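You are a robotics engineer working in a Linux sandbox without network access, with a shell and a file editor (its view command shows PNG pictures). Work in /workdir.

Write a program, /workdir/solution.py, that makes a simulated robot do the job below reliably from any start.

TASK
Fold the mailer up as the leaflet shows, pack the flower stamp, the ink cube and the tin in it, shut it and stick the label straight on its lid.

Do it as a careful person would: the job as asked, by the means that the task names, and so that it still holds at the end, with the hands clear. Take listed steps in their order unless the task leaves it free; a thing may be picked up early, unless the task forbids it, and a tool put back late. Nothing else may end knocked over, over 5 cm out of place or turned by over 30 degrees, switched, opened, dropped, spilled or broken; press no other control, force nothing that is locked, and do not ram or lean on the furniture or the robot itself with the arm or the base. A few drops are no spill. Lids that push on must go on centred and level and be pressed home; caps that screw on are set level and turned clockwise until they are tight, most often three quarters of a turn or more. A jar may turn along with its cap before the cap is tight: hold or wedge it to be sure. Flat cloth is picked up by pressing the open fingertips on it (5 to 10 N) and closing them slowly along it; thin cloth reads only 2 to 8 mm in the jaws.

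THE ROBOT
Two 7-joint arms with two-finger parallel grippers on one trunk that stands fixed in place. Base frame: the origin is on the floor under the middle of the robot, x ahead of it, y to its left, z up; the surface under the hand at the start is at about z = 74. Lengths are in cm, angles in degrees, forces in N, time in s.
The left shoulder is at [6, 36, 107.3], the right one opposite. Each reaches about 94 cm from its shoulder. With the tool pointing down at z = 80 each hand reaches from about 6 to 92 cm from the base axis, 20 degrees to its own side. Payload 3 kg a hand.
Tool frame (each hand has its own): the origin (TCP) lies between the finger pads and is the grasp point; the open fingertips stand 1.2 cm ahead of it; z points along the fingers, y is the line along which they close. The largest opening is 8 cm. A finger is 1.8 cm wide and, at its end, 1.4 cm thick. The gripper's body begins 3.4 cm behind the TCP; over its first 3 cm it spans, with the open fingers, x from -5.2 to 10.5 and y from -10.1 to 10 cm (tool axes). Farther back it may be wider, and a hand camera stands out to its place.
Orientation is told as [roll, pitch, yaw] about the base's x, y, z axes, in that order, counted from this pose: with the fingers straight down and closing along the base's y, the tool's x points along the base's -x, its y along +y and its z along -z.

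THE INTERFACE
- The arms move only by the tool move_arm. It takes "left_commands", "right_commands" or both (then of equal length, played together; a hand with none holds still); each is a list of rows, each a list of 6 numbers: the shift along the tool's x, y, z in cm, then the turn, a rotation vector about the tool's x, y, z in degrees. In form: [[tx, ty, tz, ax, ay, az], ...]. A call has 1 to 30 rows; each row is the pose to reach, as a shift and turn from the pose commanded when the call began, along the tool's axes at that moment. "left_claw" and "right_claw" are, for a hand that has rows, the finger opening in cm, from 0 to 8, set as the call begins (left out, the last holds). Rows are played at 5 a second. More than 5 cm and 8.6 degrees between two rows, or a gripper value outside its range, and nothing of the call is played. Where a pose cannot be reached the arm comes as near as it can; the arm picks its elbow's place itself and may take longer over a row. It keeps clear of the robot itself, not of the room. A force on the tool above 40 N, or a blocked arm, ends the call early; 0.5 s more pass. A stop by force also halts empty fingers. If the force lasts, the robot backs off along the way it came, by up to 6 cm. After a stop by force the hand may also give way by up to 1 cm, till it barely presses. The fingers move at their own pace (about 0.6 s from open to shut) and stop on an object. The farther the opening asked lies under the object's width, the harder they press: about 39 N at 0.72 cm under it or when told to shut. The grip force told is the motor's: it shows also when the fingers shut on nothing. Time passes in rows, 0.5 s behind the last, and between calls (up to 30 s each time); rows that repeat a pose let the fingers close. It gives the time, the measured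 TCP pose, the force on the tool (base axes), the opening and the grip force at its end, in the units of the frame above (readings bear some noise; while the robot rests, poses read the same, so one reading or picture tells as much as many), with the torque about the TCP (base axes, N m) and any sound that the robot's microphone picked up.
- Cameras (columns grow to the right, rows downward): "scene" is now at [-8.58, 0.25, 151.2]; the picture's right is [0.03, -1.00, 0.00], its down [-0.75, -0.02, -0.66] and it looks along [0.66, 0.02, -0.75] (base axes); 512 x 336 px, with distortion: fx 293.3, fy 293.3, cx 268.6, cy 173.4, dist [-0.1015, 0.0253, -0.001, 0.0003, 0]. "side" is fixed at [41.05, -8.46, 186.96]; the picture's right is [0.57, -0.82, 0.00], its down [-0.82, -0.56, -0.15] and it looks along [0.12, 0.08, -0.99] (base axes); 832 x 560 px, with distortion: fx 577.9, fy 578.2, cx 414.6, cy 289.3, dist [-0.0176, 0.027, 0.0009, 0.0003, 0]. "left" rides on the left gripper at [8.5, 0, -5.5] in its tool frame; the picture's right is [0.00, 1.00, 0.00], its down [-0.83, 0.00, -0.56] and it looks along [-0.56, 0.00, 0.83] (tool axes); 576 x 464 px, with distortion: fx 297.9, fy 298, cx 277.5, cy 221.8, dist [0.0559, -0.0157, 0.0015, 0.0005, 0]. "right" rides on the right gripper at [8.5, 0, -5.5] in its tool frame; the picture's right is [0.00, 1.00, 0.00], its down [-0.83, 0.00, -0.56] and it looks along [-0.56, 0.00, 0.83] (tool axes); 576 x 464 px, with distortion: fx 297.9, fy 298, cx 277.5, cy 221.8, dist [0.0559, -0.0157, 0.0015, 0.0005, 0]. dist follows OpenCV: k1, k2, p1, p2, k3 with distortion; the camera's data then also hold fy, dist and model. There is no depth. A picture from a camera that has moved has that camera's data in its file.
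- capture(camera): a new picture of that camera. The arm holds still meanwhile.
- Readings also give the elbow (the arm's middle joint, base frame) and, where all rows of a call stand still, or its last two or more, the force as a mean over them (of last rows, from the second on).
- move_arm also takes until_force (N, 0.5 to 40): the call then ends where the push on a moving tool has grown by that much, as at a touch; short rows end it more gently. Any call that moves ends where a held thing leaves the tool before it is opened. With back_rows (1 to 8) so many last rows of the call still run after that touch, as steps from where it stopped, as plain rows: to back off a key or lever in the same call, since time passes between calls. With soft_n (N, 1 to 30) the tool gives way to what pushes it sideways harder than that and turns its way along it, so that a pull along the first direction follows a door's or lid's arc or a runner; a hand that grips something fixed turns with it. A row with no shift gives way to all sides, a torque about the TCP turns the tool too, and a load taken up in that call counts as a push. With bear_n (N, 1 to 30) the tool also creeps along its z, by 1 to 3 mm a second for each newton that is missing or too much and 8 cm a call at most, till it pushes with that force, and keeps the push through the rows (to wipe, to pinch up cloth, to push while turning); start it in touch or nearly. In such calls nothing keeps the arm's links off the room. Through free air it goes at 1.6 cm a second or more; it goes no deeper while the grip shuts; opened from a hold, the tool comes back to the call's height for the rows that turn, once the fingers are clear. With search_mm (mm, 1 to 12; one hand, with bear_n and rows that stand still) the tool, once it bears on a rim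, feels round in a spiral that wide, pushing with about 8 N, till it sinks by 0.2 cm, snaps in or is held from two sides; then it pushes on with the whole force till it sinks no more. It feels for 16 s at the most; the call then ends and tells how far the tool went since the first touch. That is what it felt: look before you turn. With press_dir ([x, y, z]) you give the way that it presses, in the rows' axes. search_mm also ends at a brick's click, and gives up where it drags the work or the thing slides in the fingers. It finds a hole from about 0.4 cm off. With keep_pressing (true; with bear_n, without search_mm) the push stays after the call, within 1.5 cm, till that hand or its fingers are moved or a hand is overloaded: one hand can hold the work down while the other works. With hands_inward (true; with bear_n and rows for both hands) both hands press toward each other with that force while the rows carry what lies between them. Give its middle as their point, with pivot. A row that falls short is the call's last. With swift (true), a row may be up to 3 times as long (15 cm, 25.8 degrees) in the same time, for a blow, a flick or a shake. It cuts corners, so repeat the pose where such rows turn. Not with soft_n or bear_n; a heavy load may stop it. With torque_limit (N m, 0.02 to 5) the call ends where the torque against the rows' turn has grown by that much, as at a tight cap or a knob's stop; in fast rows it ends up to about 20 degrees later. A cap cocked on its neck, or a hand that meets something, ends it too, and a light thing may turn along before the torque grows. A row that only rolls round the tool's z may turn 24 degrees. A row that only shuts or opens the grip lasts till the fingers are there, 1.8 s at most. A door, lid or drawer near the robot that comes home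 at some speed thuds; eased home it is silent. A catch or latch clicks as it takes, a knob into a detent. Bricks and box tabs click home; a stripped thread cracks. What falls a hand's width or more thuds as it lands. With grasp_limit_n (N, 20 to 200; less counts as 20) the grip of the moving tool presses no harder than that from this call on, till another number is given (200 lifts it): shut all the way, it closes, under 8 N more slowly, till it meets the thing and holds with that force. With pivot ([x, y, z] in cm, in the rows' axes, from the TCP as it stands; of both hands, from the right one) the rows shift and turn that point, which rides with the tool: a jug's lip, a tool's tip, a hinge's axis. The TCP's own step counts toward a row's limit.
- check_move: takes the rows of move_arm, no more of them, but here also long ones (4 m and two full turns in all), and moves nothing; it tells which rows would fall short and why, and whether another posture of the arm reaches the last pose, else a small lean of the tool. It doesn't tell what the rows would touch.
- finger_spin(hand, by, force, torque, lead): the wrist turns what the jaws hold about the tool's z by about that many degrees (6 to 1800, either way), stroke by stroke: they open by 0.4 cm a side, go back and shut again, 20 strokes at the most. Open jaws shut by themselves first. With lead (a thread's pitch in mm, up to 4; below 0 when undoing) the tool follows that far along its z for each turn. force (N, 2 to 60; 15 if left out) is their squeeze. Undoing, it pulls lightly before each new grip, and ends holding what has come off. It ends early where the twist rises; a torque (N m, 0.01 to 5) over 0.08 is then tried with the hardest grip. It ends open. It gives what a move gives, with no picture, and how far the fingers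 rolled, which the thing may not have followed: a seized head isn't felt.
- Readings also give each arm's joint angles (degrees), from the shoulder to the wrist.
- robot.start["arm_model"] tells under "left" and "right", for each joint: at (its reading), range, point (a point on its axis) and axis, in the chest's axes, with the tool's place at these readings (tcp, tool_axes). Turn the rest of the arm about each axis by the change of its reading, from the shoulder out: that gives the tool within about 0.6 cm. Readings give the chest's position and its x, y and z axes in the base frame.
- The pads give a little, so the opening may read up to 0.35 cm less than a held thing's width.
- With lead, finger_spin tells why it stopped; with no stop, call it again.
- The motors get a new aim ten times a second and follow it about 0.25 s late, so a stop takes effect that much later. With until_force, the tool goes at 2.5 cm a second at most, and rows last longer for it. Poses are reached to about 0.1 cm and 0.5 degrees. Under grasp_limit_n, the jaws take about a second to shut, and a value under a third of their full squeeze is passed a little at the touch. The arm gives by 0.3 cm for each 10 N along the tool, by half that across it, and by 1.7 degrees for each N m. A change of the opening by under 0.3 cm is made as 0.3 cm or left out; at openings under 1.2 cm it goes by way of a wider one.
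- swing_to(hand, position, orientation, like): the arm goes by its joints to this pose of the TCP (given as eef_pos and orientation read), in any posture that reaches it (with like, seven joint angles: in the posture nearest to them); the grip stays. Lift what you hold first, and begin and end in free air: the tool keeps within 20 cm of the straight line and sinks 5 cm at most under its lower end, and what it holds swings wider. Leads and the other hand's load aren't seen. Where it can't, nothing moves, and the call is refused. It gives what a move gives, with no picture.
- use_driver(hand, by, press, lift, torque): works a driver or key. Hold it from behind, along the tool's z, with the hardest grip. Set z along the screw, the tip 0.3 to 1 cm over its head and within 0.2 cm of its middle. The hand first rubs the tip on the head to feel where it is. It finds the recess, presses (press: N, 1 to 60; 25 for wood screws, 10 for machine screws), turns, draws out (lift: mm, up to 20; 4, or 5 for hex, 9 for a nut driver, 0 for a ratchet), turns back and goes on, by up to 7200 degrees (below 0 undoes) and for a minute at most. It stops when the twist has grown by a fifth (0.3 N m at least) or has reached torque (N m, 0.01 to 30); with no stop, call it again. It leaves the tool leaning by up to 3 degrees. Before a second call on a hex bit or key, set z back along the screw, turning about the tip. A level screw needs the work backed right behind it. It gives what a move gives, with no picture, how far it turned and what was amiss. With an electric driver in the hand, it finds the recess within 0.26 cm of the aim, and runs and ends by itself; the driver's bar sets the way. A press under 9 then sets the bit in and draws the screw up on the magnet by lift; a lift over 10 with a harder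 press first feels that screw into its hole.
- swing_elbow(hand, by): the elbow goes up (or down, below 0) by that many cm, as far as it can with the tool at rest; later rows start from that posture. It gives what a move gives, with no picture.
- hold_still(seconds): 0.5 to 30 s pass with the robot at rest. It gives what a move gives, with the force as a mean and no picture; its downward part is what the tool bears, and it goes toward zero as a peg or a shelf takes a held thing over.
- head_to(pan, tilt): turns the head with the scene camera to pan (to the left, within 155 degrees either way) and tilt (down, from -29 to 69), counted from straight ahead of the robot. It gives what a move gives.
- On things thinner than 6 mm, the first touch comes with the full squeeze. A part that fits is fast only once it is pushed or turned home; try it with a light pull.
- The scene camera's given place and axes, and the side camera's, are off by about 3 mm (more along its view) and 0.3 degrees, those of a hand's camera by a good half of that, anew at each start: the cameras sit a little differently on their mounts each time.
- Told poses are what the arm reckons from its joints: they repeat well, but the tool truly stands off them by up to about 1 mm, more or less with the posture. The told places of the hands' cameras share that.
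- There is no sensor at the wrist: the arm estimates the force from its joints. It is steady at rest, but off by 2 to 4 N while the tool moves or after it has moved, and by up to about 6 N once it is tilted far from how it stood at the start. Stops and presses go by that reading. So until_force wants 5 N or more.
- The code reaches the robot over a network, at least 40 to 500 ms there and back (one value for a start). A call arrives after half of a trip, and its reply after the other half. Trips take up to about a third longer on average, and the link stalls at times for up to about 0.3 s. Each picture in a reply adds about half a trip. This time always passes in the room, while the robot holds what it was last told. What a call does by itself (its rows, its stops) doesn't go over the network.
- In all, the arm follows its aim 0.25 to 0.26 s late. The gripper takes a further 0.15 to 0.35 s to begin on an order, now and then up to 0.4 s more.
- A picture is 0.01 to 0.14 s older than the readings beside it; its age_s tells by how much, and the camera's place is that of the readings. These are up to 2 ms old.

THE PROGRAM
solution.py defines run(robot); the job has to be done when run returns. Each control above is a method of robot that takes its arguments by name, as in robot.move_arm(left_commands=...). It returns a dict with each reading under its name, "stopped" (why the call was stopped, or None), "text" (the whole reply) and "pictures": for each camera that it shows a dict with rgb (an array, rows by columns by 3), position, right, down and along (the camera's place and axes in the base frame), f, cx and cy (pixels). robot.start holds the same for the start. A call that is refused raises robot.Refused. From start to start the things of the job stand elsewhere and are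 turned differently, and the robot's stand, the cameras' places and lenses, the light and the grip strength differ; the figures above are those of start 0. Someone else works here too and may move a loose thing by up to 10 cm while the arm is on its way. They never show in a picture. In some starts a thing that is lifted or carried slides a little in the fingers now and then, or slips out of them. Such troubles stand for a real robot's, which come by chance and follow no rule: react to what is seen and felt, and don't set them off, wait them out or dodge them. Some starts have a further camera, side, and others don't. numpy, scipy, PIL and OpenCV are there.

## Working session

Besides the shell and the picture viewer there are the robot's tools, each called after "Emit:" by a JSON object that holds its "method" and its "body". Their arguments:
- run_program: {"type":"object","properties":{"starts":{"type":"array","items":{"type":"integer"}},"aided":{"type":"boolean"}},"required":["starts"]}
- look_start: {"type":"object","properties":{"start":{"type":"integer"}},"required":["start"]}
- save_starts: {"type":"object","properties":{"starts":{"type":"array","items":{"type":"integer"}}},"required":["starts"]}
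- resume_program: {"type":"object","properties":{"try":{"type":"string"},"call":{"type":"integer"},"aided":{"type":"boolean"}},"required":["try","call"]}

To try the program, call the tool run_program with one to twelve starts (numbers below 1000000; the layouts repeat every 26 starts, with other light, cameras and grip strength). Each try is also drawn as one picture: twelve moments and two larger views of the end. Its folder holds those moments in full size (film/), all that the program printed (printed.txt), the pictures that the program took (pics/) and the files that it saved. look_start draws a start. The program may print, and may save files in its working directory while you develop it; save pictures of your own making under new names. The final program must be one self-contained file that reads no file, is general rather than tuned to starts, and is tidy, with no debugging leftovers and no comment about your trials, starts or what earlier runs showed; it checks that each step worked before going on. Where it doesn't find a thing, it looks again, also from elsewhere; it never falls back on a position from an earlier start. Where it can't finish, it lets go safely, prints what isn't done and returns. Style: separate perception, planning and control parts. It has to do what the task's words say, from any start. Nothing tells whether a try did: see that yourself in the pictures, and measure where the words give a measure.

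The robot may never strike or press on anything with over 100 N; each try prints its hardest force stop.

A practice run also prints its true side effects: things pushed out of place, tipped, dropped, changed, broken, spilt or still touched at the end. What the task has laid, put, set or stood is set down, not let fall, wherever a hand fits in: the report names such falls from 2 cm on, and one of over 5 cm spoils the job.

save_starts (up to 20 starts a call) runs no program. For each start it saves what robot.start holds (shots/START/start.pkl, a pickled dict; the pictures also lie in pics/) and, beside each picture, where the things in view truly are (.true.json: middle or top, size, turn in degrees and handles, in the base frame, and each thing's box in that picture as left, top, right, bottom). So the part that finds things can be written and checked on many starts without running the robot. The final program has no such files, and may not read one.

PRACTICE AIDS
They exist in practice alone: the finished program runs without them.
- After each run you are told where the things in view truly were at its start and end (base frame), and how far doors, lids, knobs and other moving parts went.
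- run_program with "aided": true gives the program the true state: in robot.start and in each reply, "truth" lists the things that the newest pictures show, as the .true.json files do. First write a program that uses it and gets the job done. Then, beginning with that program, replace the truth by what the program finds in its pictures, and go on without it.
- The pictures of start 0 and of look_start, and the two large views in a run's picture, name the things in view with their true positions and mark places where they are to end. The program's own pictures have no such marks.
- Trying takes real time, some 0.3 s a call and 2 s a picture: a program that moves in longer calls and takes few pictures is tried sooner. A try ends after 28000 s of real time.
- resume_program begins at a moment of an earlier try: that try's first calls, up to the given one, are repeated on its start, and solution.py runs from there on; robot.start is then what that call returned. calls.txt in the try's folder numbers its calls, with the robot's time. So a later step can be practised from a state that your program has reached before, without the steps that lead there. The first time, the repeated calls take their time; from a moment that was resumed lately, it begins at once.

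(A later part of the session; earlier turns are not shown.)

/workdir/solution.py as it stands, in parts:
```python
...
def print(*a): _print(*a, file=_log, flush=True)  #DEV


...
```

```bash
cd /workdir && cat src/c_ctrl.py src/bc_plan.py
```

```text
# ---------------------------------------------------------------------------
# Control: the arms
# ---------------------------------------------------------------------------

class Arms:
    """Both arms, moved through poses given in the base frame."""

    def __init__(self, robot):
        self.robot = robot
        self.reading = robot.start
        self.calls = 0  #DEV
        self.clicks = 0
        self.adrift = set()     # hands whose aim was read under load, and is to be read anew in free air
        self.pressing = {}      # hand -> the force with which it holds the work down
        self.aim = {hand: self.pose(hand) for hand in OUTWARD}
        self.limbs = {hand: Limb(robot.start, hand) for hand in OUTWARD}

    def pose(self, hand):
        R = Rotation.from_euler('xyz', self.reading[f'{hand}_orientation'], degrees=True).as_matrix()
        return Pose(self.reading[f'{hand}_eef_pos'], R @ TOOL_DOWN)

    def opening(self, hand):
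        return self.reading[f'{hand}_gripper_width']

    def joints(self, hand):
        return self.reading[f'{hand}_joint angles']

    def gripping(self, hand):
        return self.reading[f'{hand}_finger_force'] > 10

    def force(self, hand):
        return np.array(self.reading[f'{hand}_wrist_force'])

    def move(self, ways, claws=None, step=4.5, swing=8.0, loaded=False, **options):
        """Plays hand -> list of poses, the n-th poses of both hands reached together. Ends early, and returns why,
        at a touch that was asked for ('touch', or 'knock' if it was hard) or, `loaded`, where the load is 'lost'."""
        count = max(len(way) for way in ways.values())
        goals = [{hand: way[min(k, len(way) - 1)] for hand, way in ways.items()} for k in range(count)]
        rows, jolts = self._rows(goals, step, swing), 0
        for hand in ways:
            self.pressing.pop(hand, None)
        while rows:
            done, stop = self._play(rows[:30], claws or {}, options)
            if stop in ('jolt', 'knock'):       # an overload ends the other hand's push as well
                for hand, force in list(self.pressing.items()):
                    self.hold_down(hand, force)
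            if stop in ('touch', 'knock') or (stop == 'lost' and loaded):
                return stop
            jolts += stop is not None
            if stop == 'short' or jolts > 2:
                raise Trouble('a move was cut short')
            rows = self._rows(rows[done:], min(step, 2.5), swing) if stop else rows[done:]
        return None

    def _rows(self, goals, step, swing):
        rows, now = [], dict(self.aim)
        for goal in goals:
            n = max(rows_needed(now[hand], goal[hand], hand, step, swing) for hand in goal)
            rows += [{hand: between(now[hand], goal[hand], (i + 1) / n, hand) for hand in goal} for i in range(n)]
            now.update(goal)
        return rows

    def _play(self, rows, claws, options):
        """One call. Returns how many rows are done, and what stopped it, if anything."""
        call = dict(options)
        for hand in rows[0]:
            shifts = [self.aim[hand].inverse() @ row[hand] for row in rows]
            call[f'{hand}_commands'] = [[*map(float, s.p), *map(float, Rotation.from_matrix(s.R).as_rotvec(degrees=True))]
                                        for s in shifts]
            if hand in claws:
                call[f'{hand}_claw'] = float(claws[hand])
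        self.reading = self.robot.move_arm(**call)
        self.calls += 1  #DEV
        text, stopped = self.reading['text'], self.reading['stopped']
        extra = [l for l in text.split('\n') if not l.startswith(('t:', 'left_', 'right_', 'chest', 'head pan', 'left joints allow', 'right joints allow', 'stops so far', 'hardest press')) and 'as was asked' not in l]  #DEV
        extra += [l for l in text.split('\n') if l not in extra and any(w in l.lower() for w in ('click', 'sound', 'hear', 'thud'))]  #DEV
        if extra: print('   >>', self.reading['t'], f'c{self.calls}', [e.replace('the force on the tool passed its limit at', '').replace('(the readings are from after the stop)', '').replace('the commanded pose is now the measured one', '')[:170] for e in extra])  #DEV
        self.clicks += sum(line.count('click') for line in text.splitlines() if line.startswith('heard'))
        short = 'out of reach' in text
        for hand in rows[0]:
            far = np.linalg.norm(rows[-1][hand].p - self.aim[hand].p) > 2
            self.aim[hand] = rows[-1][hand]
            if stopped or short or 'bear_n' in options:
                self.aim[hand] = self.pose(hand)
                self.adrift.add(hand)
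            elif hand in self.adrift and far and np.linalg.norm(self.force(hand)) < 6:
                self.aim[hand] = self.pose(hand)
                self.adrift.remove(hand)
            e = self.aim[hand].inverse() @ self.pose(hand); a = np.degrees(Rotation.from_matrix(e.R).magnitude())  #DEV
            if (np.linalg.norm(e.p) > 0.3 or a > 1.5) and np.linalg.norm(self.force(hand)) < 6 and hand not in self.adrift: print(f'   off {hand[0]} c{self.calls}', self.pose(hand).p - self.aim[hand].p, f'{a:.1f}', np.int32(self.reading[hand + '_joint angles']))  #DEV
        if short or not stopped:
            return len(rows), 'short' if short else None
        row = re.search(r'stopped in row (\d+)', text)
        done = min(int(row.group(1)) if row else len(rows), len(rows)) - 1
        if 'left the tool' in text:
            return done, 'lost'
        if 'until_force' in options:
            return done, 'knock' if 'passed its limit' in text else 'touch'
        return done, 'jolt'

    def go(self, hand, *poses, claw=None, **options):
        return self.move({hand: list(poses)}, None if claw is None else {hand: claw}, **options)

    def shift(self, hand, v, **options):
        return self.go(hand, self.aim[hand].shifted(v), **options)

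    def grip(self, hand, opening, **options):
        self.go(hand, self.aim[hand], claw=opening, **options)

    def swing(self, hand, pose, like):
        """Goes to a pose in free air, in the posture nearest to these joint angles. Returns whether it could."""
        angles = Rotation.from_matrix(pose.R @ TOOL_DOWN).as_euler('xyz', degrees=True)
        try:
            self.reading = self.robot.swing_to(hand=hand, position=pose.p.tolist(), orientation=angles.tolist(),
                                               like=[float(angle) for angle in like])
        except self.robot.Refused:
            print('   refused', traceback.format_exc()[-300:])  #DEV
            return False
        self.calls += 1  #DEV
        type(self.robot).__name__ == 'Mock' or print('   swung', self.reading['t'], hand[0], self.reading['stopped'], np.int32(like), np.int32(self.reading[hand + '_joint angles']))  #DEV
        self.aim[hand] = self.pose(hand)
        return not self.reading['stopped']

    def picture(self, camera):
        reply = self.robot.capture(camera=camera)
        self.calls += 1; self.shot = reply  #DEV
        return reply['pictures'][camera]

    def turn_head(self, pan, tilt):
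        self.reading = self.robot.head_to(pan=pan, tilt=tilt)
        self.calls += 1  #DEV

    def wait(self, seconds):
        self.reading = self.robot.hold_still(seconds=seconds)
        self.calls += 1  #DEV

    def set_elbow(self, hand, spread):
        """In free air, gives an arm the posture to begin a step from. Left to itself, the elbow drifts. Spread far out,
        it keeps the wrist bent and away from the other arm."""
        if type(self.robot).__name__ == 'Mock': spread = self.robot.segment(hand, spread)  #DEV
        limb, now = self.limbs[hand], self.joints(hand)
        joints = limb.posture(self.aim[hand], spread)
        (_, height, _), (_, height_now, spread_now) = limb.forward(joints), limb.forward(now)
        change = abs(joints - now)
        if change.max() < 10:
            return
        if min(spread, spread_now) > 12 and change[[2, 4]].max() < 90:
            self.reading = self.robot.swing_elbow(hand=hand, by=float(height - height_now))
            self.calls += 1; type(self.robot).__name__ == 'Mock' or print('   elbow', hand[0], f"{spread_now:.0f} {spread} {limb.forward(self.reading[hand + '_joint angles'])[2]:.0f}", self.pose(hand).p - self.aim[hand].p)  #DEV
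        else:
            self.swing(hand, self.aim[hand], joints)

    def touch_down(self, hand, depth=1.4):
        """From a centimetre over a surface, lowers the hand ever more slowly. Returns whether it touched."""
        over, drops = self.aim[hand], [0.3, 0.5, 0.65, *np.arange(0.75, depth, 0.04)]
        for _ in range(3):
            stop = self.go(hand, *[over.shifted(-drop * Z) for drop in drops], until_force=5)
            if stop != 'knock':
                return stop is not None
            self.go(hand, over)     # the hand has given way, so its height tells nothing
        raise Trouble(f'the {hand} hand could not touch down gently')

    def bear(self, hand, force, rows, **options):
        """Pushes straight down with that force for so many rows."""
        down = [float(v) for v in self.aim[hand].R.T @ -Z]
        self.go(hand, *[self.aim[hand]] * rows, bear_n=force, press_dir=down, **options)

    def hold_down(self, hand, force):
        self.aim[hand] = self.pose(hand)
        self.bear(hand, force, 4, keep_pressing=True)
        self.pressing[hand] = force

    def press_down(self, hand, force):
        """Lowers the fingertips onto what lies a centimetre under them and leaves them pressing."""
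        if not self.touch_down(hand, 1.8):
            raise Trouble(f'the {hand} hand felt nothing under it')
        self.hold_down(hand, force)

    def lift_off(self, hand):
        self.shift(hand, 3 * Z)
        self.aim[hand] = self.pose(hand)


# ---------------------------------------------------------------------------
# Planning: where the work is done
# ---------------------------------------------------------------------------

BOARD_SHIFT = 3.8           # little enough to leave the board in its place
WORK_YAW = -90.0            # the front wall faces the robot
# Zones (x from, to, y from, to) in the blank's frame that the card or the hands need. The hands pass over
# the low board, but not over the feeder. The left half is folded at one place, the rest at a second.
BLANK_ZONES = [(-21.5, 21.5, -6, 6), (-14, 14, -12, 22), (-8, 8, 22, 29.5)]
FIRST_LOW_ZONES = BLANK_ZONES + [(-25.3, -21, -2, 6)]
FIRST_HIGH_ZONES = BLANK_ZONES + [(0, 23, -14, 10), (20, 28.3, -1.5, 3)]
SECOND_LOW_ZONES = [(-11, 22, -12, 12)]
SECOND_HIGH_ZONES = [(0, 26, -14, -4), (0, 34, -4, 2.5), (0, 32, 2.5, 12), (0, 19, 12, 16)]
PICKING_ZONES = [(-24.2, 0, -5, 17), (-19.6, 0, -16, 0)]      # a hand that picks here would touch the box
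PACKING_ZONES = [(-14, 15, -7, 8)]


def footprint(pose, size):
    ticks = np.linspace(-0.5, 0.5, 9)
    return (pose @ [(size[0] * a, size[1] * b, 0) for a in ticks for b in ticks])[:, :2]


def on_table(stand):
    return flat_pose(stand[0], stand[1], TABLE, stand[2])


def intrusion(zones, stands, points, margin=1.5):
    """For each stand (x, y, yaw) of the blank, how deep the points come into its zones."""
    stands = np.asarray(stands, float)
    dx, dy = (points[:, k] - stands[..., k, None] for k in (0, 1))
    cos, sin = np.cos(np.radians(stands[..., 2:])), np.sin(np.radians(stands[..., 2:]))
    x, y = cos * dx + sin * dy, cos * dy - sin * dx
    depths = [np.minimum(np.minimum(x - x0, x1 - x), np.minimum(y - y0, y1 - y)).max(axis=-1) for x0, x1, y0, y1 in zones]
    return np.maximum(np.max(depths, axis=0) + margin, 0)


class Room:
    """What stands round the mailer."""

    def __init__(self, edge, leaflet, board, label):
        self.edge, self.leaflet = edge, leaflet
        self.set_board(board)
        self.feeder = footprint(label @ Pose((0, FEEDER_BEHIND - 1, 0)), np.add(FEEDER_SIZE, (0, 2)))

    def set_board(self, board):
        self.board, self.items = footprint(board, BOARD_SIZE), footprint(board, (0, 17))

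    def make_room(self, box):
        """The shift of the board, if one is needed, that frees the blank at `box` and leaves most room for the work."""
        def cramped(shift):
            board = self.board + shift[:2]
            overlap = intrusion(BLANK_ZONES, (*box.p[:2], box.yaw), board, margin=0.3)
            return 20 * overlap + self.rated_places(board)[0][1] + 1.5 * shift.any() + max(self.edge - board[:, 0].min(), 0)

        return min([np.zeros(3)] + [turn(Z, a) @ Y * BOARD_SHIFT for a in range(-60, 61, 20)], key=cramped)

    def crowding(self, box):
        return sum(intrusion(BLANK_ZONES, (*box.p[:2], box.yaw), points, 1) ** 2 for points in (self.board, self.feeder))

    def places(self):
        return [place for place, _ in self.rated_places(self.board)]

    def rated_places(self, board):
        """The two places that leave the hands most room within their reach, each with how cramped it is."""
        grids = np.meshgrid(np.arange(38, 54, 0.5), np.arange(-20, 20, 0.5), (0, -6, -12))
        x, y, skew = (grid.ravel() for grid in grids)
        stands = np.column_stack([x, y, WORK_YAW + skew])

        def over(excess):
            return np.maximum(excess, 0) ** 2

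        first = (intrusion(FIRST_LOW_ZONES, stands, board) ** 2 + intrusion(FIRST_HIGH_ZONES, stands, self.feeder) ** 2
                 + 3 * over(41.5 + 0.6 * np.maximum(abs(y) - 8, 0) - x) + 3 * over(x - 49.5 + 0.6 * np.maximum(abs(y + 4) - 7, 0))
                 + 2 * over(self.edge + 7 - x) + over(x + 33 - self.leaflet) + 0.02 * (x - 46) ** 2 + 0.01 * (y + 3) ** 2 + 0.25 * abs(skew))
        second = (intrusion(SECOND_LOW_ZONES, stands, board) ** 2 + intrusion(SECOND_HIGH_ZONES, stands, self.feeder) ** 2
                  + 1.5 * over(34 - np.hypot(x - 11.5, abs(y) - 15)) + 3 * over(40 - x) + 3 * over(x - 50) + 2 * over(abs(y - 4) - 12.5)
                  + 2 * over(self.edge + 7.5 - x) + 0.03 * (x - 47) ** 2 + 0.01 * (y - 1) ** 2 + 0.4 * abs(skew))
        self.costs = first.min(), second.min()  #DEV
        return [(on_table(stands[cost.argmin()]), cost.min()) for cost in (first, second)]

    def crowds_hand(self, box, thing):
        """Whether a hand that picks this thing up would touch the box, which could be slid away from it."""
        point = thing.p[None, :2]
        cramped = intrusion(PICKING_ZONES, (*box.p[:2], box.yaw), point, margin=0) > 0.5
        return cramped and not self.packing_place(box, point).near(box, 1.5, 4)

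    def packing_place(self, box, things):
        """The place near `box` that leaves the hand room to pick things up at these points."""
        stands = np.array([(box.p[0] + dx, box.p[1] + dy, box.yaw) for dx in range(-4, 5) for dy in range(-14, 1)])
        x, y = stands[:, :2].T
        cost = (intrusion(PICKING_ZONES, stands, things, 1) ** 2 + 3 * intrusion(PACKING_ZONES, stands, self.feeder) ** 2
                + 3 * np.maximum(max(self.edge + 7, 44) - x, 0) ** 2 + 0.005 * ((x - box.p[0]) ** 2 + (y - box.p[1]) ** 2))
        return on_table(stands[cost.argmin()])

    def way(self, start, goal):
        """Poses by which the blank is drawn from start to goal without sweeping anything along."""
        a, b = vec(*start.p[:2], wrapped(start.yaw, goal.yaw)), vec(*goal.p[:2], goal.yaw)
        shifts = np.arange(-12, 12.1, 2)
        stops = np.array([(a + b) / 2 + (dx, dy, share * (b - a)[2])
                          for dx in shifts for dy in shifts for share in (-0.5, -0.25, 0, 0.25, 0.5)])[:, None]
        shares = np.linspace(0.125, 1, 8)[:, None]
        ways = np.concatenate([a + (stops - a) * shares, stops + (b - stops) * shares], axis=1)
        leaflet = np.column_stack([np.full(21, self.leaflet), np.linspace(-30, 30, 21)])
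        cost = sum(intrusion(BLANK_ZONES, ways, points) ** 2 for points in (self.board, self.feeder, leaflet)).sum(axis=1)
        cost += (np.maximum(max(self.edge + 7, 40) - ways[..., 0], 0) ** 2).sum(axis=1)
        cost += 0.01 * (((stops[:, 0] - (a + b) / 2) * (1, 1, 0.2)) ** 2).sum(axis=1)
        self.costs += (cost.min(),)  #DEV
        return [on_table(stand) for stand in ways[cost.argmin()]]


# ---------------------------------------------------------------------------
# Planning: the arms' postures
# ---------------------------------------------------------------------------

class Limb:
    """One arm's joints, as the robot tells them at the start."""

    def __init__(self, start, hand):
        self.hand, self.model = hand, start['arm_model'][hand]
        self.chest = Pose(start['chest position'], np.transpose(start['chest axes']))
        self.low, self.high = np.transpose(self.model['range'])

    def forward(self, joints):
        """The tool's pose, the elbow's height, and its spread: the degrees by which it is swung outward from its highest place."""
        model, link, points = self.model, self.chest, []
        for point, axis, angle in zip(np.array(model['point']), model['axis'], np.subtract(joints, model['at'])):
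            points.append(link @ point)
            link = link @ Pose().turned(point, axis, angle)
        elbow, along = points[3] - points[0], unit(points[4] - points[0])
        across = unit(np.cross(Z, along))
        spread = OUTWARD[self.hand] * heading((elbow @ np.cross(along, across), elbow @ across))
        return link @ Pose(model['tcp'], np.transpose(model['tool_axes'])), points[3][2], spread

    def solve(self, pose, like, wishes):
        """The joint angles, searched from `like`, that reach a pose and make wishes(joints, spread) small. Also the misfit left."""
        def misfit(change):
            reached, _, spread = self.forward(like + change)
            return [*reached.p - pose.p, *30 * (reached.R - pose.R).ravel(), *wishes(like + change, spread)]

        like = np.clip(like, self.low + 2, self.high - 2)
        fit = least_squares(misfit, np.zeros(7), bounds=(self.low + 1 - like, self.high - 1 - like), max_nfev=30)
        return like + fit.x, np.linalg.norm(fit.fun)

    def posture(self, pose, spread):
        """The joint angles that reach a pose with the fingers about down, at that spread and with the wrist unwound."""
        sign = OUTWARD[self.hand]
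        toward = -sign * heading(pose.p[:2] - SHOULDER[self.hand])
        roll = toward + sign * lean_and_yaw(pose.R, self.hand)[1] + spread / 2
        twist = 85 * np.sign(spread)
        plain = (toward - twist, abs(spread), twist, 140, -spread, 50, roll)
        return self.solve(pose, plain, lambda _, its_spread: [0.1 * (its_spread - spread)])[0]

    def strain(self, pose, like):
        """How far from `like` the joints have to be for a pose, and how near to their ends, to a stretched
        arm or to one so folded that the wrist meets the upper arm."""
        def strains(joints, _):
            folded = 184 + 23 * min(np.sin(np.radians(joints[4])), 0)
            margins = np.array([*joints - self.low, *self.high - joints, joints[3] - 30, folded - joints[3]])
            return [*0.04 * np.maximum(20 - margins, 0), *0.004 * (joints - like)]

        return self.solve(pose, like, strains)[1]
```

```bash
cd /workdir && cp -r src tmp/src_072 && ./build all @13,2 '!job.spoil=1' all @19,5 '!job.provoke=1' all @23 survey clear_board raise_front place_blank raise_back stand_walls "fold_side('left')" "move_box('left',job.room.places()[1])" '!job.provoke=1' "fold_side('right')" pack shut stick_label && tail -2 solution.py | cut -c1-600 && python3 -c "
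for l in (4,8,19,13,2,5,23,16,1,10,14,21): print(l, [s for s in range(130,160) if s%26==l])"
```

```text
STAGES = {None: ['survey', 'clear_board', 'raise_front', 'place_blank', 'raise_back', 'stand_walls', "fold_side('left')", "move_box('left',job.room.places()[1])", "fold_side('right')", 'pack', "move_box('right',job.room.places()[1])", "fold_wing('right')", "fold_wing('left')", 'shut_lid', 'stick_label'], 13: ['!job.spoil=1', 'survey', 'clear_board', 'raise_front', 'place_blank', 'raise_back', 'stand_walls', "fold_side('left')", "move_box('left',job.room.places()[1])", "fold_side('right')", 'pack', "move_box('right',job.room.places()[1])", "fold_wing('right')", "fold_wing('left')", 'shut_lid', 
CENTRES = {13: [44.7, 11.9, -105.0], 2: [51.3, 3.3, -80.0], 19: [41.1, -3.2, -81.0], 5: [54.8, -21.4, -13.0], 23: [40.3, 1.4, -90.0]}
4 [134]
8 [138]
19 [149]
13 [143]
2 [132, 158]
5 [135]
23 [153]
16 [146]
1 [131, 157]
10 [140]
14 [144]
21 [151]
```

Emit:
{"method": "run_program", "body": {"starts": [134,138,149,143,132,135,153,146,131,140,144,151], "aided": true}}

```text
start 134: the program ran to its end; ended at 752 s after 308 calls; force stops 6, the hardest at 58 N; side effects: none; picture: runs/072_start134/film.png
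truly, at the start (base frame, cm): mailer middle [54.6, -9.7, 74.1], turned -95.0 degrees; flower stamp middle [54.9, 19.7, 75.8], turned 156.0 degrees; mailer inside top [55.0, -9.8, 74.2], turned -95.0 degrees; ink cube middle [58.8, 27.0, 75.8], turned 146.0 degrees; tin middle [62.7, 34.3, 75.7], turned 152.0 degrees; label middle [62.4, -38.6, 81.5], turned -98.0 degrees; project board middle [58.8, 27.0, 74.4], turned 152.0 degrees; mailer right outer wall middle [53.6, -21.4, 74.1], turned to -0.0 degrees (shut 90.0, open 0.0); mailer right wall top middle [53.3, -24.7, 74.1], turned to 0.0 degrees (shut 90.0, open 0.0); mailer right inner wall middle [53.0, -28.0, 74.1], turned to 0.0 degrees (shut 90.0, open 0.0); mailer right back ear middle [62.4, -21.4, 74.1], turned to 0.0 degrees (shut 90.0, open 0.0); mailer right front ear middle [44.9, -19.9, 74.1], turned to -0.0 degrees (shut 90.0, open 0.0); mailer back wall middle [63.5, -10.5, 74.1], turned to -0.0 degrees (shut 90.0, open 0.0); mailer front wall middle [45.7, -9.0, 74.1], turned to 0.0 degrees (shut 90.0, open 0.0); label feeder middle [66.6, -39.2, 77.7], turned -98.0 degrees; mailer right lid wing middle [71.6, -21.3, 74.1], turned to 0.0 degrees (shut 90.0, open 0.0)
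truly, at the end (base frame, cm): mailer middle [50.5, -17.0, 82.0], turned -76.0 degrees; flower stamp middle [54.9, 19.7, 75.8], turned 156.0 degrees; mailer inside top [50.9, -16.9, 82.1], turned -76.0 degrees; ink cube middle [58.8, 27.0, 75.8], turned 146.0 degrees; tin middle [62.7, 34.3, 75.7], turned 152.0 degrees; label middle [62.4, -38.6, 81.5], turned -98.0 degrees; mailer right wall top middle [51.8, -22.0, 96.2], turned to -14.5 degrees (shut 90.0, open 0.0); mailer right inner wall middle [51.2, -19.6, 98.0], turned to 87.4 degrees (shut 90.0, open 0.0); mailer right outer wall middle [51.6, -21.0, 93.0], turned to 5.2 degrees (shut 90.0, open 0.0); mailer right front ear middle [47.3, -18.4, 91.5], turned to 74.6 degrees (shut 90.0, open 0.0); mailer tuck flap middle [52.4, 3.0, 89.6], turned to -0.0 degrees (shut 90.0, open 0.0); mailer right back ear middle [53.9, -16.3, 90.4], turned to 102.3 degrees (shut 90.0, open 0.0); mailer right lid wing middle [54.9, -8.2, 95.9], turned to -1.1 degrees (shut 90.0, open 0.0); mailer lid middle [53.9, -4.7, 86.4], turned to -0.4 degrees (shut 90.0, open 0.0); mailer front wall middle [44.0, -15.8, 83.2], turned to 87.3 degrees (shut 90.0, open 0.0); mailer back wall middle [55.6, -12.8, 83.2], turned to 87.8 degrees (shut 90.0, open 0.0)
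truly, parts that move: mailer right outer wall turns from 90 (shut) to 0 (open) degrees: -0 at the start, -33.1 to 103.8 on the way, 5.2 at the end; mailer right wall top turns from 90 (shut) to 0 (open) degrees: 0 at the start, -38.7 to 13.5 on the way, -14.5 at the end; mailer right inner wall turns from 90 (shut) to 0 (open) degrees: 0 at the start, -111.2 to 150.9 on the way, 87.4 at the end; mailer right back ear turns from 90 (shut) to 0 (open) degrees: 0 at the start, -14 to 152.8 on the way, 102.3 at the end; mailer right front ear turns from 90 (shut) to 0 (open) degrees: -0 at the start, -10.3 to 172 on the way, 74.6 at the end; mailer back wall turns from 90 (shut) to 0 (open) degrees: -0 at the start, -0 to 147.3 on the way, 87.8 at the end; mailer front wall turns from 90 (shut) to 0 (open) degrees: 0 at the start, 0 to 145.9 on the way, 87.3 at the end; mailer right lid wing turns from 90 (shut) to 0 (open) degrees: 0 at the start, -1.3 to 0 on the way, -1.1 at the end

start 138: the program ran to its end; ended at 866 s after 414 calls; force stops 7, the hardest at 52 N; side effects: none; picture: runs/072_start138/film.png
truly, at the start (base frame, cm): mailer middle [49.5, -3.4, 74.1], turned -72.0 degrees; flower stamp middle [41.0, 23.3, 75.8], turned 99.0 degrees; mailer inside top [49.8, -3.3, 74.2], turned -72.0 degrees; ink cube middle [49.3, 24.0, 75.8], turned 89.0 degrees; tin middle [57.6, 24.8, 75.7], turned 95.0 degrees; label middle [58.1, -37.4, 81.5], turned -94.0 degrees; project board middle [49.3, 24.0, 74.4], turned 95.0 degrees; mailer right back ear middle [61.2, -11.1, 74.1], turned to 0.0 degrees (shut 90.0, open 0.0); mailer right lid wing middle [69.6, -7.5, 74.1], turned to 0.0 degrees (shut 90.0, open 0.0); mailer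 right inner wall middle [55.1, -20.8, 74.1], turned to 0.0 degrees (shut 90.0, open 0.0); mailer right wall top middle [54.1, -17.7, 74.1], turned to 0.0 degrees (shut 90.0, open 0.0); mailer right outer wall middle [53.0, -14.5, 74.1], turned to -0.0 degrees (shut 90.0, open 0.0); label feeder middle [62.4, -37.7, 77.7], turned -94.0 degrees; leaflet middle [93.7, -11.4, 87.3], turned -99.0 degrees; mailer left inner wall middle [43.9, 14.0, 74.1], turned to 0.0 degrees (shut 90.0, open 0.0); mailer back wall middle [58.0, -0.7, 74.1], turned to -0.0 degrees (shut 90.0, open 0.0)
truly, at the end (base frame, cm): mailer middle [38.7, 6.4, 74.1], turned -126.0 degrees; flower stamp middle [35.6, 5.9, 75.1], turned 54.0 degrees; mailer inside top [39.0, 6.2, 74.2], turned -126.0 degrees; ink cube middle [39.3, 10.0, 75.1], turned 51.0 degrees; tin middle [41.2, 5.6, 75.0], turned 98.0 degrees; label middle [58.1, -37.4, 81.5], turned -94.0 degrees; mailer tuck flap middle [33.3, 10.3, 86.0], turned to 45.5 degrees (shut 90.0, open 0.0); mailer left lid wing middle [42.7, 12.8, 81.6], turned to 97.6 degrees (shut 90.0, open 0.0); mailer right lid wing middle [34.0, 0.7, 81.6], turned to 98.7 degrees (shut 90.0, open 0.0); mailer left wall top middle [43.6, 13.2, 80.3], turned to 85.6 degrees (shut 90.0, open 0.0); mailer lid middle [39.4, 5.9, 83.4], turned to 55.6 degrees (shut 90.0, open 0.0); mailer right wall top middle [33.8, -0.4, 80.3], turned to 96.8 degrees (shut 90.0, open 0.0); mailer right back ear middle [36.4, -2.2, 77.0], turned to 89.5 degrees (shut 90.0, open 0.0); mailer left front ear middle [41.0, 15.1, 77.0], turned to 89.5 degrees (shut 90.0, open 0.0); mailer left outer wall middle [43.7, 13.4, 77.2], turned to 89.6 degrees (shut 90.0, open 0.0);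 mailer left inner wall middle [43.4, 13.0, 77.3], turned to 93.7 degrees (shut 90.0, open 0.0)
truly, parts that move: mailer right back ear turns from 90 (shut) to 0 (open) degrees: 0 at the start, -11.9 to 157.7 on the way, 89.5 at the end; mailer right lid wing turns from 90 (shut) to 0 (open) degrees: 0 at the start, -1.3 to 168.4 on the way, 98.7 at the end; mailer right inner wall turns from 90 (shut) to 0 (open) degrees: 0 at the start, 0 to 142.9 on the way, 83.3 at the end; mailer right wall top turns from 90 (shut) to 0 (open) degrees: 0 at the start, -3.4 to 97.9 on the way, 96.8 at the end; mailer right outer wall turns from 90 (shut) to 0 (open) degrees: -0 at the start, -3.3 to 90.4 on the way, 89.6 at the end; mailer left inner wall turns from 90 (shut) to 0 (open) degrees: 0 at the start, 0 to 138.1 on the way, 93.7 at the end; mailer back wall turns from 90 (shut) to 0 (open) degrees: -0 at the start, -0 to 146.3 on the way, 91.2 at the end; mailer right front ear turns from 90 (shut) to 0 (open) degrees: -0 at the start, -12.6 to 158.3 on the way, 89.5 at the end

start 149: the program ran to its end; ended at 1155 s after 477 calls; force stops 1, the hardest at 40 N; side effects: none; picture: runs/072_start149/film.png
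truly, at the start (base frame, cm): mailer middle [41.1, -3.2, 74.1], turned -81.0 degrees; flower stamp middle [47.4, 25.3, 75.8], turned -105.0 degrees; mailer inside top [41.5, -3.2, 74.2], turned -81.0 degrees; ink cube middle [39.5, 27.9, 75.8], turned -115.0 degrees; tin middle [31.6, 30.6, 75.7], turned -109.0 degrees; label middle [44.8, -35.8, 81.5], turned -74.0 degrees; mailer right lid wing middle [60.4, -10.3, 74.1], turned to 0.0 degrees (shut 90.0, open 0.0); mailer right back ear middle [51.5, -12.6, 74.1], turned to 0.0 degrees (shut 90.0, open 0.0); mailer lid middle [58.6, -0.4, 74.1], turned to -0.0 degrees (shut 90.0, open 0.0); mailer back wall middle [49.9, -1.8, 74.1], turned to -0.0 degrees (shut 90.0, open 0.0); mailer right outer wall middle [42.9, -14.8, 74.1], turned to -0.0 degrees (shut 90.0, open 0.0); mailer right wall top middle [43.5, -18.1, 74.1], turned to 0.0 degrees (shut 90.0, open 0.0); mailer right inner wall middle [44.0, -21.3, 74.1], turned to 0.0 degrees (shut 90.0, open 0.0); mailer tuck flap middle [67.0, 1.0, 74.1], turned to -0.0 degrees (shut 90.0, open 0.0); label feeder middle [48.9, -34.6, 77.7], turned -74.0 degrees; leaflet middle [83.1, -0.6, 87.3], turned -82.0 degrees
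truly, at the end (base frame, cm): mailer middle [45.1, 7.7, 74.1], turned -105.0 degrees; flower stamp middle [42.9, 5.8, 75.1], turned -98.0 degrees; mailer inside top [45.5, 7.6, 74.2], turned -105.0 degrees; ink cube middle [45.3, 11.1, 75.1], turned -110.0 degrees; tin middle [48.3, 7.4, 75.0], turned 63.0 degrees; label middle [44.8, 5.6, 80.2], turned -104.0 degrees; mailer lid middle [45.2, 7.7, 80.1], turned to 91.5 degrees (shut 90.0, open 0.0); mailer right wall top middle [43.0, -0.4, 80.3], turned to 96.6 degrees (shut 90.0, open 0.0); mailer right lid wing middle [43.2, 0.6, 77.8], turned to 99.1 degrees (shut 90.0, open 0.0); mailer back wall middle [50.8, 6.2, 77.2], turned to 90.6 degrees (shut 90.0, open 0.0); mailer left wall top middle [47.3, 15.8, 80.3], turned to 95.3 degrees (shut 90.0, open 0.0); mailer right inner wall middle [43.1, -0.1, 77.2], turned to 82.7 degrees (shut 90.0, open 0.0); mailer right outer wall middle [42.9, -0.6, 77.2], turned to 89.6 degrees (shut 90.0, open 0.0); mailer right back ear middle [46.1, -1.2, 77.0], turned to 89.5 degrees (shut 90.0, open 0.0); mailer tuck flap middle [39.7, 9.2, 77.1], turned to 88.1 degrees (shut 90.0, open 0.0); mailer front wall middle [39.4, 9.2, 77.2], turned to 89.4 degrees (shut 90.0, open 0.0)
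truly, parts that move: mailer right lid wing turns from 90 (shut) to 0 (open) degrees: 0 at the start, -1 to 168 on the way, 99.1 at the end; mailer right back ear turns from 90 (shut) to 0 (open) degrees: 0 at the start, -10.6 to 157.6 on the way, 89.5 at the end; mailer lid turns from 90 (shut) to 0 (open) degrees: -0 at the start, -7.1 to 91.5 on the way, 91.5 at the end; mailer back wall turns from 90 (shut) to 0 (open) degrees: -0 at the start, -0 to 145.6 on the way, 90.6 at the end; mailer right outer wall turns from 90 (shut) to 0 (open) degrees: -0 at the start, -3.3 to 90.4 on the way, 89.6 at the end; mailer right wall top turns from 90 (shut) to 0 (open) degrees: 0 at the start, -3.3 to 97 on the way, 96.6 at the end; mailer right inner wall turns from 90 (shut) to 0 (open) degrees: 0 at the start, 0 to 141.4 on the way, 82.7 at the end; mailer tuck flap turns from 90 (shut) to 0 (open) degrees: -0 at the start, -0.5 to 111 on the way, 88.1 at the end

start 143: the program ran to its end; ended at 1086 s after 452 calls; force stops 2, the hardest at 40 N; side effects: none; picture: runs/072_start143/film.png
truly, at the start (base frame, cm): mailer middle [44.7, 11.9, 74.1], turned -105.0 degrees; flower stamp middle [37.9, 44.6, 75.8], turned 81.0 degrees; mailer inside top [45.1, 11.8, 74.2], turned -105.0 degrees; ink cube middle [46.0, 42.7, 75.8], turned 71.0 degrees; tin middle [54.1, 40.8, 75.7], turned 77.0 degrees; label middle [54.0, -21.4, 81.5], turned -111.0 degrees; mailer right back ear middle [50.3, -0.9, 74.1], turned to 0.0 degrees (shut 90.0, open 0.0); mailer back wall middle [53.4, 9.6, 74.1], turned to -0.0 degrees (shut 90.0, open 0.0); mailer right outer wall middle [41.7, 0.6, 74.1], turned to -0.0 degrees (shut 90.0, open 0.0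); mailer right wall top middle [40.8, -2.6, 74.1], turned to 0.0 degrees (shut 90.0, open 0.0); project board middle [46.0, 42.7, 74.4], turned 77.0 degrees; mailer right lid wing middle [59.4, -2.5, 74.1], turned to 0.0 degrees (shut 90.0, open 0.0); mailer right inner wall middle [39.9, -5.7, 74.1], turned to 0.0 degrees (shut 90.0, open 0.0); mailer lid middle [61.9, 7.3, 74.1], turned to 0.0 degrees (shut 90.0, open 0.0); mailer right front ear middle [33.4, 3.7, 74.1], turned to -0.0 degrees (shut 90.0, open 0.0); mailer front wall middle [36.1, 14.3, 74.1], turned to 0.0 degrees (shut 90.0, open 0.0)
truly, at the end (base frame, cm): mailer middle [52.6, 13.3, 74.1], turned -126.0 degrees; flower stamp middle [49.3, 12.9, 75.1], turned 54.0 degrees; mailer inside top [52.9, 13.0, 74.2], turned -126.0 degrees; ink cube middle [53.0, 17.2, 75.1], turned 51.0 degrees; tin middle [54.6, 12.8, 75.0], turned 82.0 degrees; label middle [54.0, -21.4, 81.5], turned -111.0 degrees; mailer tuck flap middle [47.3, 17.2, 85.6], turned to 50.9 degrees (shut 90.0, open 0.0); mailer left lid wing middle [56.6, 19.5, 81.5], turned to 99.3 degrees (shut 90.0, open 0.0); mailer right lid wing middle [47.8, 7.6, 81.5], turned to 97.7 degrees (shut 90.0, open 0.0); mailer left wall top middle [57.6, 20.0, 80.3], turned to 94.2 degrees (shut 90.0, open 0.0); mailer lid middle [53.3, 12.7, 83.4], turned to 56.1 degrees (shut 90.0, open 0.0); mailer right wall top middle [47.6, 6.5, 80.3], turned to 95.9 degrees (shut 90.0, open 0.0); mailer left front ear middle [55.0, 21.9, 77.0], turned to 89.5 degrees (shut 90.0, open 0.0); mailer left outer wall middle [57.7, 20.2, 77.2], turned to 89.6 degrees (shut 90.0, open 0.0); mailer left inner wall middle [57.4, 19.8, 77.2], turned to 85.1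 degrees (shut 90.0, open 0.0); mailer right outer wall middle [47.5, 6.3, 77.2], turned to 89.6 degrees (shut 90.0, open 0.0)
truly, parts that move: mailer right back ear turns from 90 (shut) to 0 (open) degrees: 0 at the start, -9.2 to 158.7 on the way, 89.5 at the end; mailer back wall turns from 90 (shut) to 0 (open) degrees: -0 at the start, -0 to 144.9 on the way, 91.2 at the end; mailer right outer wall turns from 90 (shut) to 0 (open) degrees: -0 at the start, -1.7 to 90.5 on the way, 89.6 at the end; mailer right wall top turns from 90 (shut) to 0 (open) degrees: 0 at the start, -3.2 to 96.7 on the way, 95.9 at the end; mailer right lid wing turns from 90 (shut) to 0 (open) degrees: 0 at the start, -1.2 to 166.9 on the way, 97.7 at the end; mailer right inner wall turns from 90 (shut) to 0 (open) degrees: 0 at the start, -0.1 to 142.8 on the way, 83.4 at the end; mailer lid turns from 90 (shut) to 0 (open) degrees: 0 at the start, -5.6 to 87.8 on the way, 56.1 at the end; mailer right front ear turns from 90 (shut) to 0 (open) degrees: -0 at the start, -14 to 155.8 on the way, 89.5 at the end

start 132: the program ran to its end; ended at 826 s after 395 calls; force stops 0; side effects: none; picture: runs/072_start132/film.png
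truly, at the start (base frame, cm): mailer middle [51.3, 3.3, 74.1], turned -80.0 degrees; flower stamp middle [45.3, 31.3, 75.8], turned 120.0 degrees; mailer inside top [51.7, 3.4, 74.2], turned -80.0 degrees; ink cube middle [52.7, 35.0, 75.8], turned 110.0 degrees; tin middle [60.1, 38.7, 75.7], turned 116.0 degrees; label middle [61.3, -33.6, 81.5], turned -73.0 degrees; project board middle [52.7, 35.0, 74.4], turned 116.0 degrees; mailer right inner wall middle [54.4, -14.7, 74.1], turned to 0.0 degrees (shut 90.0, open 0.0); mailer right wall top middle [53.8, -11.5, 74.1], turned to 0.0 degrees (shut 90.0, open 0.0); mailer right back ear middle [61.8, -6.0, 74.1], turned to 0.0 degrees (shut 90.0, open 0.0); mailer right outer wall middle [53.3, -8.2, 74.1], turned to -0.0 degrees (shut 90.0, open 0.0); label feeder middle [65.5, -32.4, 77.7], turned -73.0 degrees; mailer right lid wing middle [70.7, -3.6, 74.1], turned to 0.0 degrees (shut 90.0, open 0.0); mailer left inner wall middle [48.2, 21.4, 74.1], turned to 0.0 degrees (shut 90.0, open 0.0); mailer right front ear middle [44.5, -8.9, 74.1], turned to -0.0 degrees (shut 90.0, open 0.0); mailer back wall middle [60.1, 4.8, 74.1], turned to -0.0 degrees (shut 90.0, open 0.0)
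truly, at the end (base frame, cm): mailer middle [51.6, 0.9, 74.1], turned -127.0 degrees; flower stamp middle [48.1, 0.7, 75.1], turned 54.0 degrees; mailer inside top [51.9, 0.6, 74.2], turned -127.0 degrees; ink cube middle [51.4, 5.0, 75.1], turned 143.0 degrees; tin middle [53.3, 0.6, 75.0], turned 120.0 degrees; label middle [61.3, -33.6, 81.5], turned -73.0 degrees; mailer tuck flap middle [46.3, 4.8, 85.6], turned to 50.3 degrees (shut 90.0, open 0.0); mailer left lid wing middle [55.7, 7.1, 81.5], turned to 98.2 degrees (shut 90.0, open 0.0); mailer right lid wing middle [46.7, -4.8, 81.5], turned to 97.8 degrees (shut 90.0, open 0.0); mailer lid middle [52.3, 0.3, 83.4], turned to 56.2 degrees (shut 90.0, open 0.0); mailer right wall top middle [46.6, -5.8, 80.3], turned to 90.8 degrees (shut 90.0, open 0.0); mailer left wall top middle [56.6, 7.5, 80.3], turned to 92.6 degrees (shut 90.0, open 0.0); mailer right back ear middle [49.1, -7.7, 77.0], turned to 89.5 degrees (shut 90.0, open 0.0); mailer left front ear middle [54.1, 9.5, 77.0], turned to 89.5 degrees (shut 90.0, open 0.0); mailer right outer wall middle [46.4, -6.0, 77.2], turned to 89.6 degrees (shut 90.0, open 0.0); mailer right inner wall middle [46.7, -5.6, 77.2], turned to 88.5 degrees (shut 90.0, open 0.0)
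truly, parts that move: mailer right inner wall turns from 90 (shut) to 0 (open) degrees: 0 at the start, 0 to 141.6 on the way, 88.5 at the end; mailer right wall top turns from 90 (shut) to 0 (open) degrees: 0 at the start, -3.5 to 92 on the way, 90.8 at the end; mailer right back ear turns from 90 (shut) to 0 (open) degrees: 0 at the start, -11.4 to 155.8 on the way, 89.5 at the end; mailer right outer wall turns from 90 (shut) to 0 (open) degrees: -0 at the start, -2.3 to 90.5 on the way, 89.6 at the end; mailer right lid wing turns from 90 (shut) to 0 (open) degrees: 0 at the start, -1.2 to 167.3 on the way, 97.8 at the end; mailer left inner wall turns from 90 (shut) to 0 (open) degrees: 0 at the start, 0 to 137.7 on the way, 86.6 at the end; mailer right front ear turns from 90 (shut) to 0 (open) degrees: -0 at the start, -10.4 to 161 on the way, 89.5 at the end; mailer back wall turns from 90 (shut) to 0 (open) degrees: -0 at the start, -0 to 146.1 on the way, 91.2 at the end

start 135: the program ran to its end; ended at 1001 s after 397 calls; force stops 0; side effects: none; picture: runs/072_start135/film.png
truly, at the start (base frame, cm): mailer middle [54.8, -21.5, 74.1], turned -13.0 degrees; flower stamp middle [63.0, 15.7, 75.8], turned -111.0 degrees; mailer inside top [54.9, -21.1, 74.2], turned -13.0 degrees; ink cube middle [55.5, 19.2, 75.8], turned -121.0 degrees; tin middle [47.9, 22.7, 75.7], turned -115.0 degrees; label middle [59.8, -49.3, 81.5], turned -66.0 degrees; project board middle [55.5, 19.2, 74.4], turned -115.0 degrees; mailer tuck flap middle [60.8, 4.2, 74.1], turned to -0.0 degrees (shut 90.0, open 0.0); mailer left lid wing middle [49.0, -1.7, 74.1], turned to 0.0 degrees (shut 90.0, open 0.0); label feeder middle [63.7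, -47.6, 77.7], turned -66.0 degrees; mailer lid middle [58.8, -4.1, 74.1], turned to 0.0 degrees (shut 90.0, open 0.0); mailer front wall middle [52.7, -30.1, 74.1], turned to 0.0 degrees (shut 90.0, open 0.0); mailer right front ear middle [63.4, -32.5, 74.1], turned to -0.0 degrees (shut 90.0, open 0.0); mailer left front ear middle [42.1, -27.5, 74.1], turned to -0.0 degrees (shut 90.0, open 0.0); mailer right lid wing middle [68.7, -6.3, 74.1], turned to 0.0 degrees (shut 90.0, open 0.0); mailer left back ear middle [46.1, -10.4, 74.1], turned to 0.0 degrees (shut 90.0, open 0.0)
truly, at the end (base frame, cm): mailer middle [46.8, -1.0, 74.1], turned -95.0 degrees; flower stamp middle [43.8, -2.7, 75.1], turned -96.0 degrees; mailer inside top [47.2, -1.0, 74.2], turned -95.0 degrees; ink cube middle [44.2, 2.3, 75.1], turned -96.0 degrees; tin middle [48.5, -0.3, 75.0], turned -80.0 degrees; label middle [47.4, -3.0, 80.2], turned -95.0 degrees; mailer lid middle [46.9, -1.0, 80.1], turned to 91.5 degrees (shut 90.0, open 0.0); mailer right wall top middle [46.1, -9.3, 80.3], turned to 95.6 degrees (shut 90.0, open 0.0); mailer right lid wing middle [46.2, -8.4, 77.8], turned to 97.8 degrees (shut 90.0, open 0.0); mailer back wall middle [52.6, -1.5, 77.2], turned to 90.6 degrees (shut 90.0, open 0.0); mailer left wall top middle [47.5, 7.4, 80.3], turned to 86.7 degrees (shut 90.0, open 0.0); mailer right inner wall middle [46.2, -9.0, 77.2], turned to 83.8 degrees (shut 90.0, open 0.0); mailer right outer wall middle [46.1, -9.6, 77.2], turned to 89.6 degrees (shut 90.0, open 0.0); mailer right back ear middle [49.3, -9.6, 77.0], turned to 89.5 degrees (shut 90.0, open 0.0); mailer tuck flap middle [41.2, -0.5, 77.1], turned to 88.1 degrees (shut 90.0, open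 0.0); mailer front wall middle [40.9, -0.5, 77.2], turned to 89.5 degrees (shut 90.0, open 0.0)
truly, parts that move: mailer tuck flap turns from 90 (shut) to 0 (open) degrees: -0 at the start, -0 to 109.7 on the way, 88.1 at the end; mailer left lid wing turns from 90 (shut) to 0 (open) degrees: 0 at the start, -1.4 to 167.3 on the way, 98.5 at the end; mailer lid turns from 90 (shut) to 0 (open) degrees: 0 at the start, -5.1 to 91.5 on the way, 91.5 at the end; mailer front wall turns from 90 (shut) to 0 (open) degrees: 0 at the start, 0 to 145.2 on the way, 89.5 at the end; mailer right front ear turns from 90 (shut) to 0 (open) degrees: -0 at the start, -9 to 160.3 on the way, 89.5 at the end; mailer left front ear turns from 90 (shut) to 0 (open) degrees: -0 at the start, -9 to 152.8 on the way, 89.5 at the end; mailer right lid wing turns from 90 (shut) to 0 (open) degrees: 0 at the start, -1.3 to 167 on the way, 97.8 at the end; mailer left back ear turns from 90 (shut) to 0 (open) degrees: 0 at the start, -15.5 to 150.5 on the way, 89.5 at the end

start 153: the program ran to its end; ended at 914 s after 426 calls; force stops 1, the hardest at 40 N; side effects: none; picture: runs/072_start153/film.png
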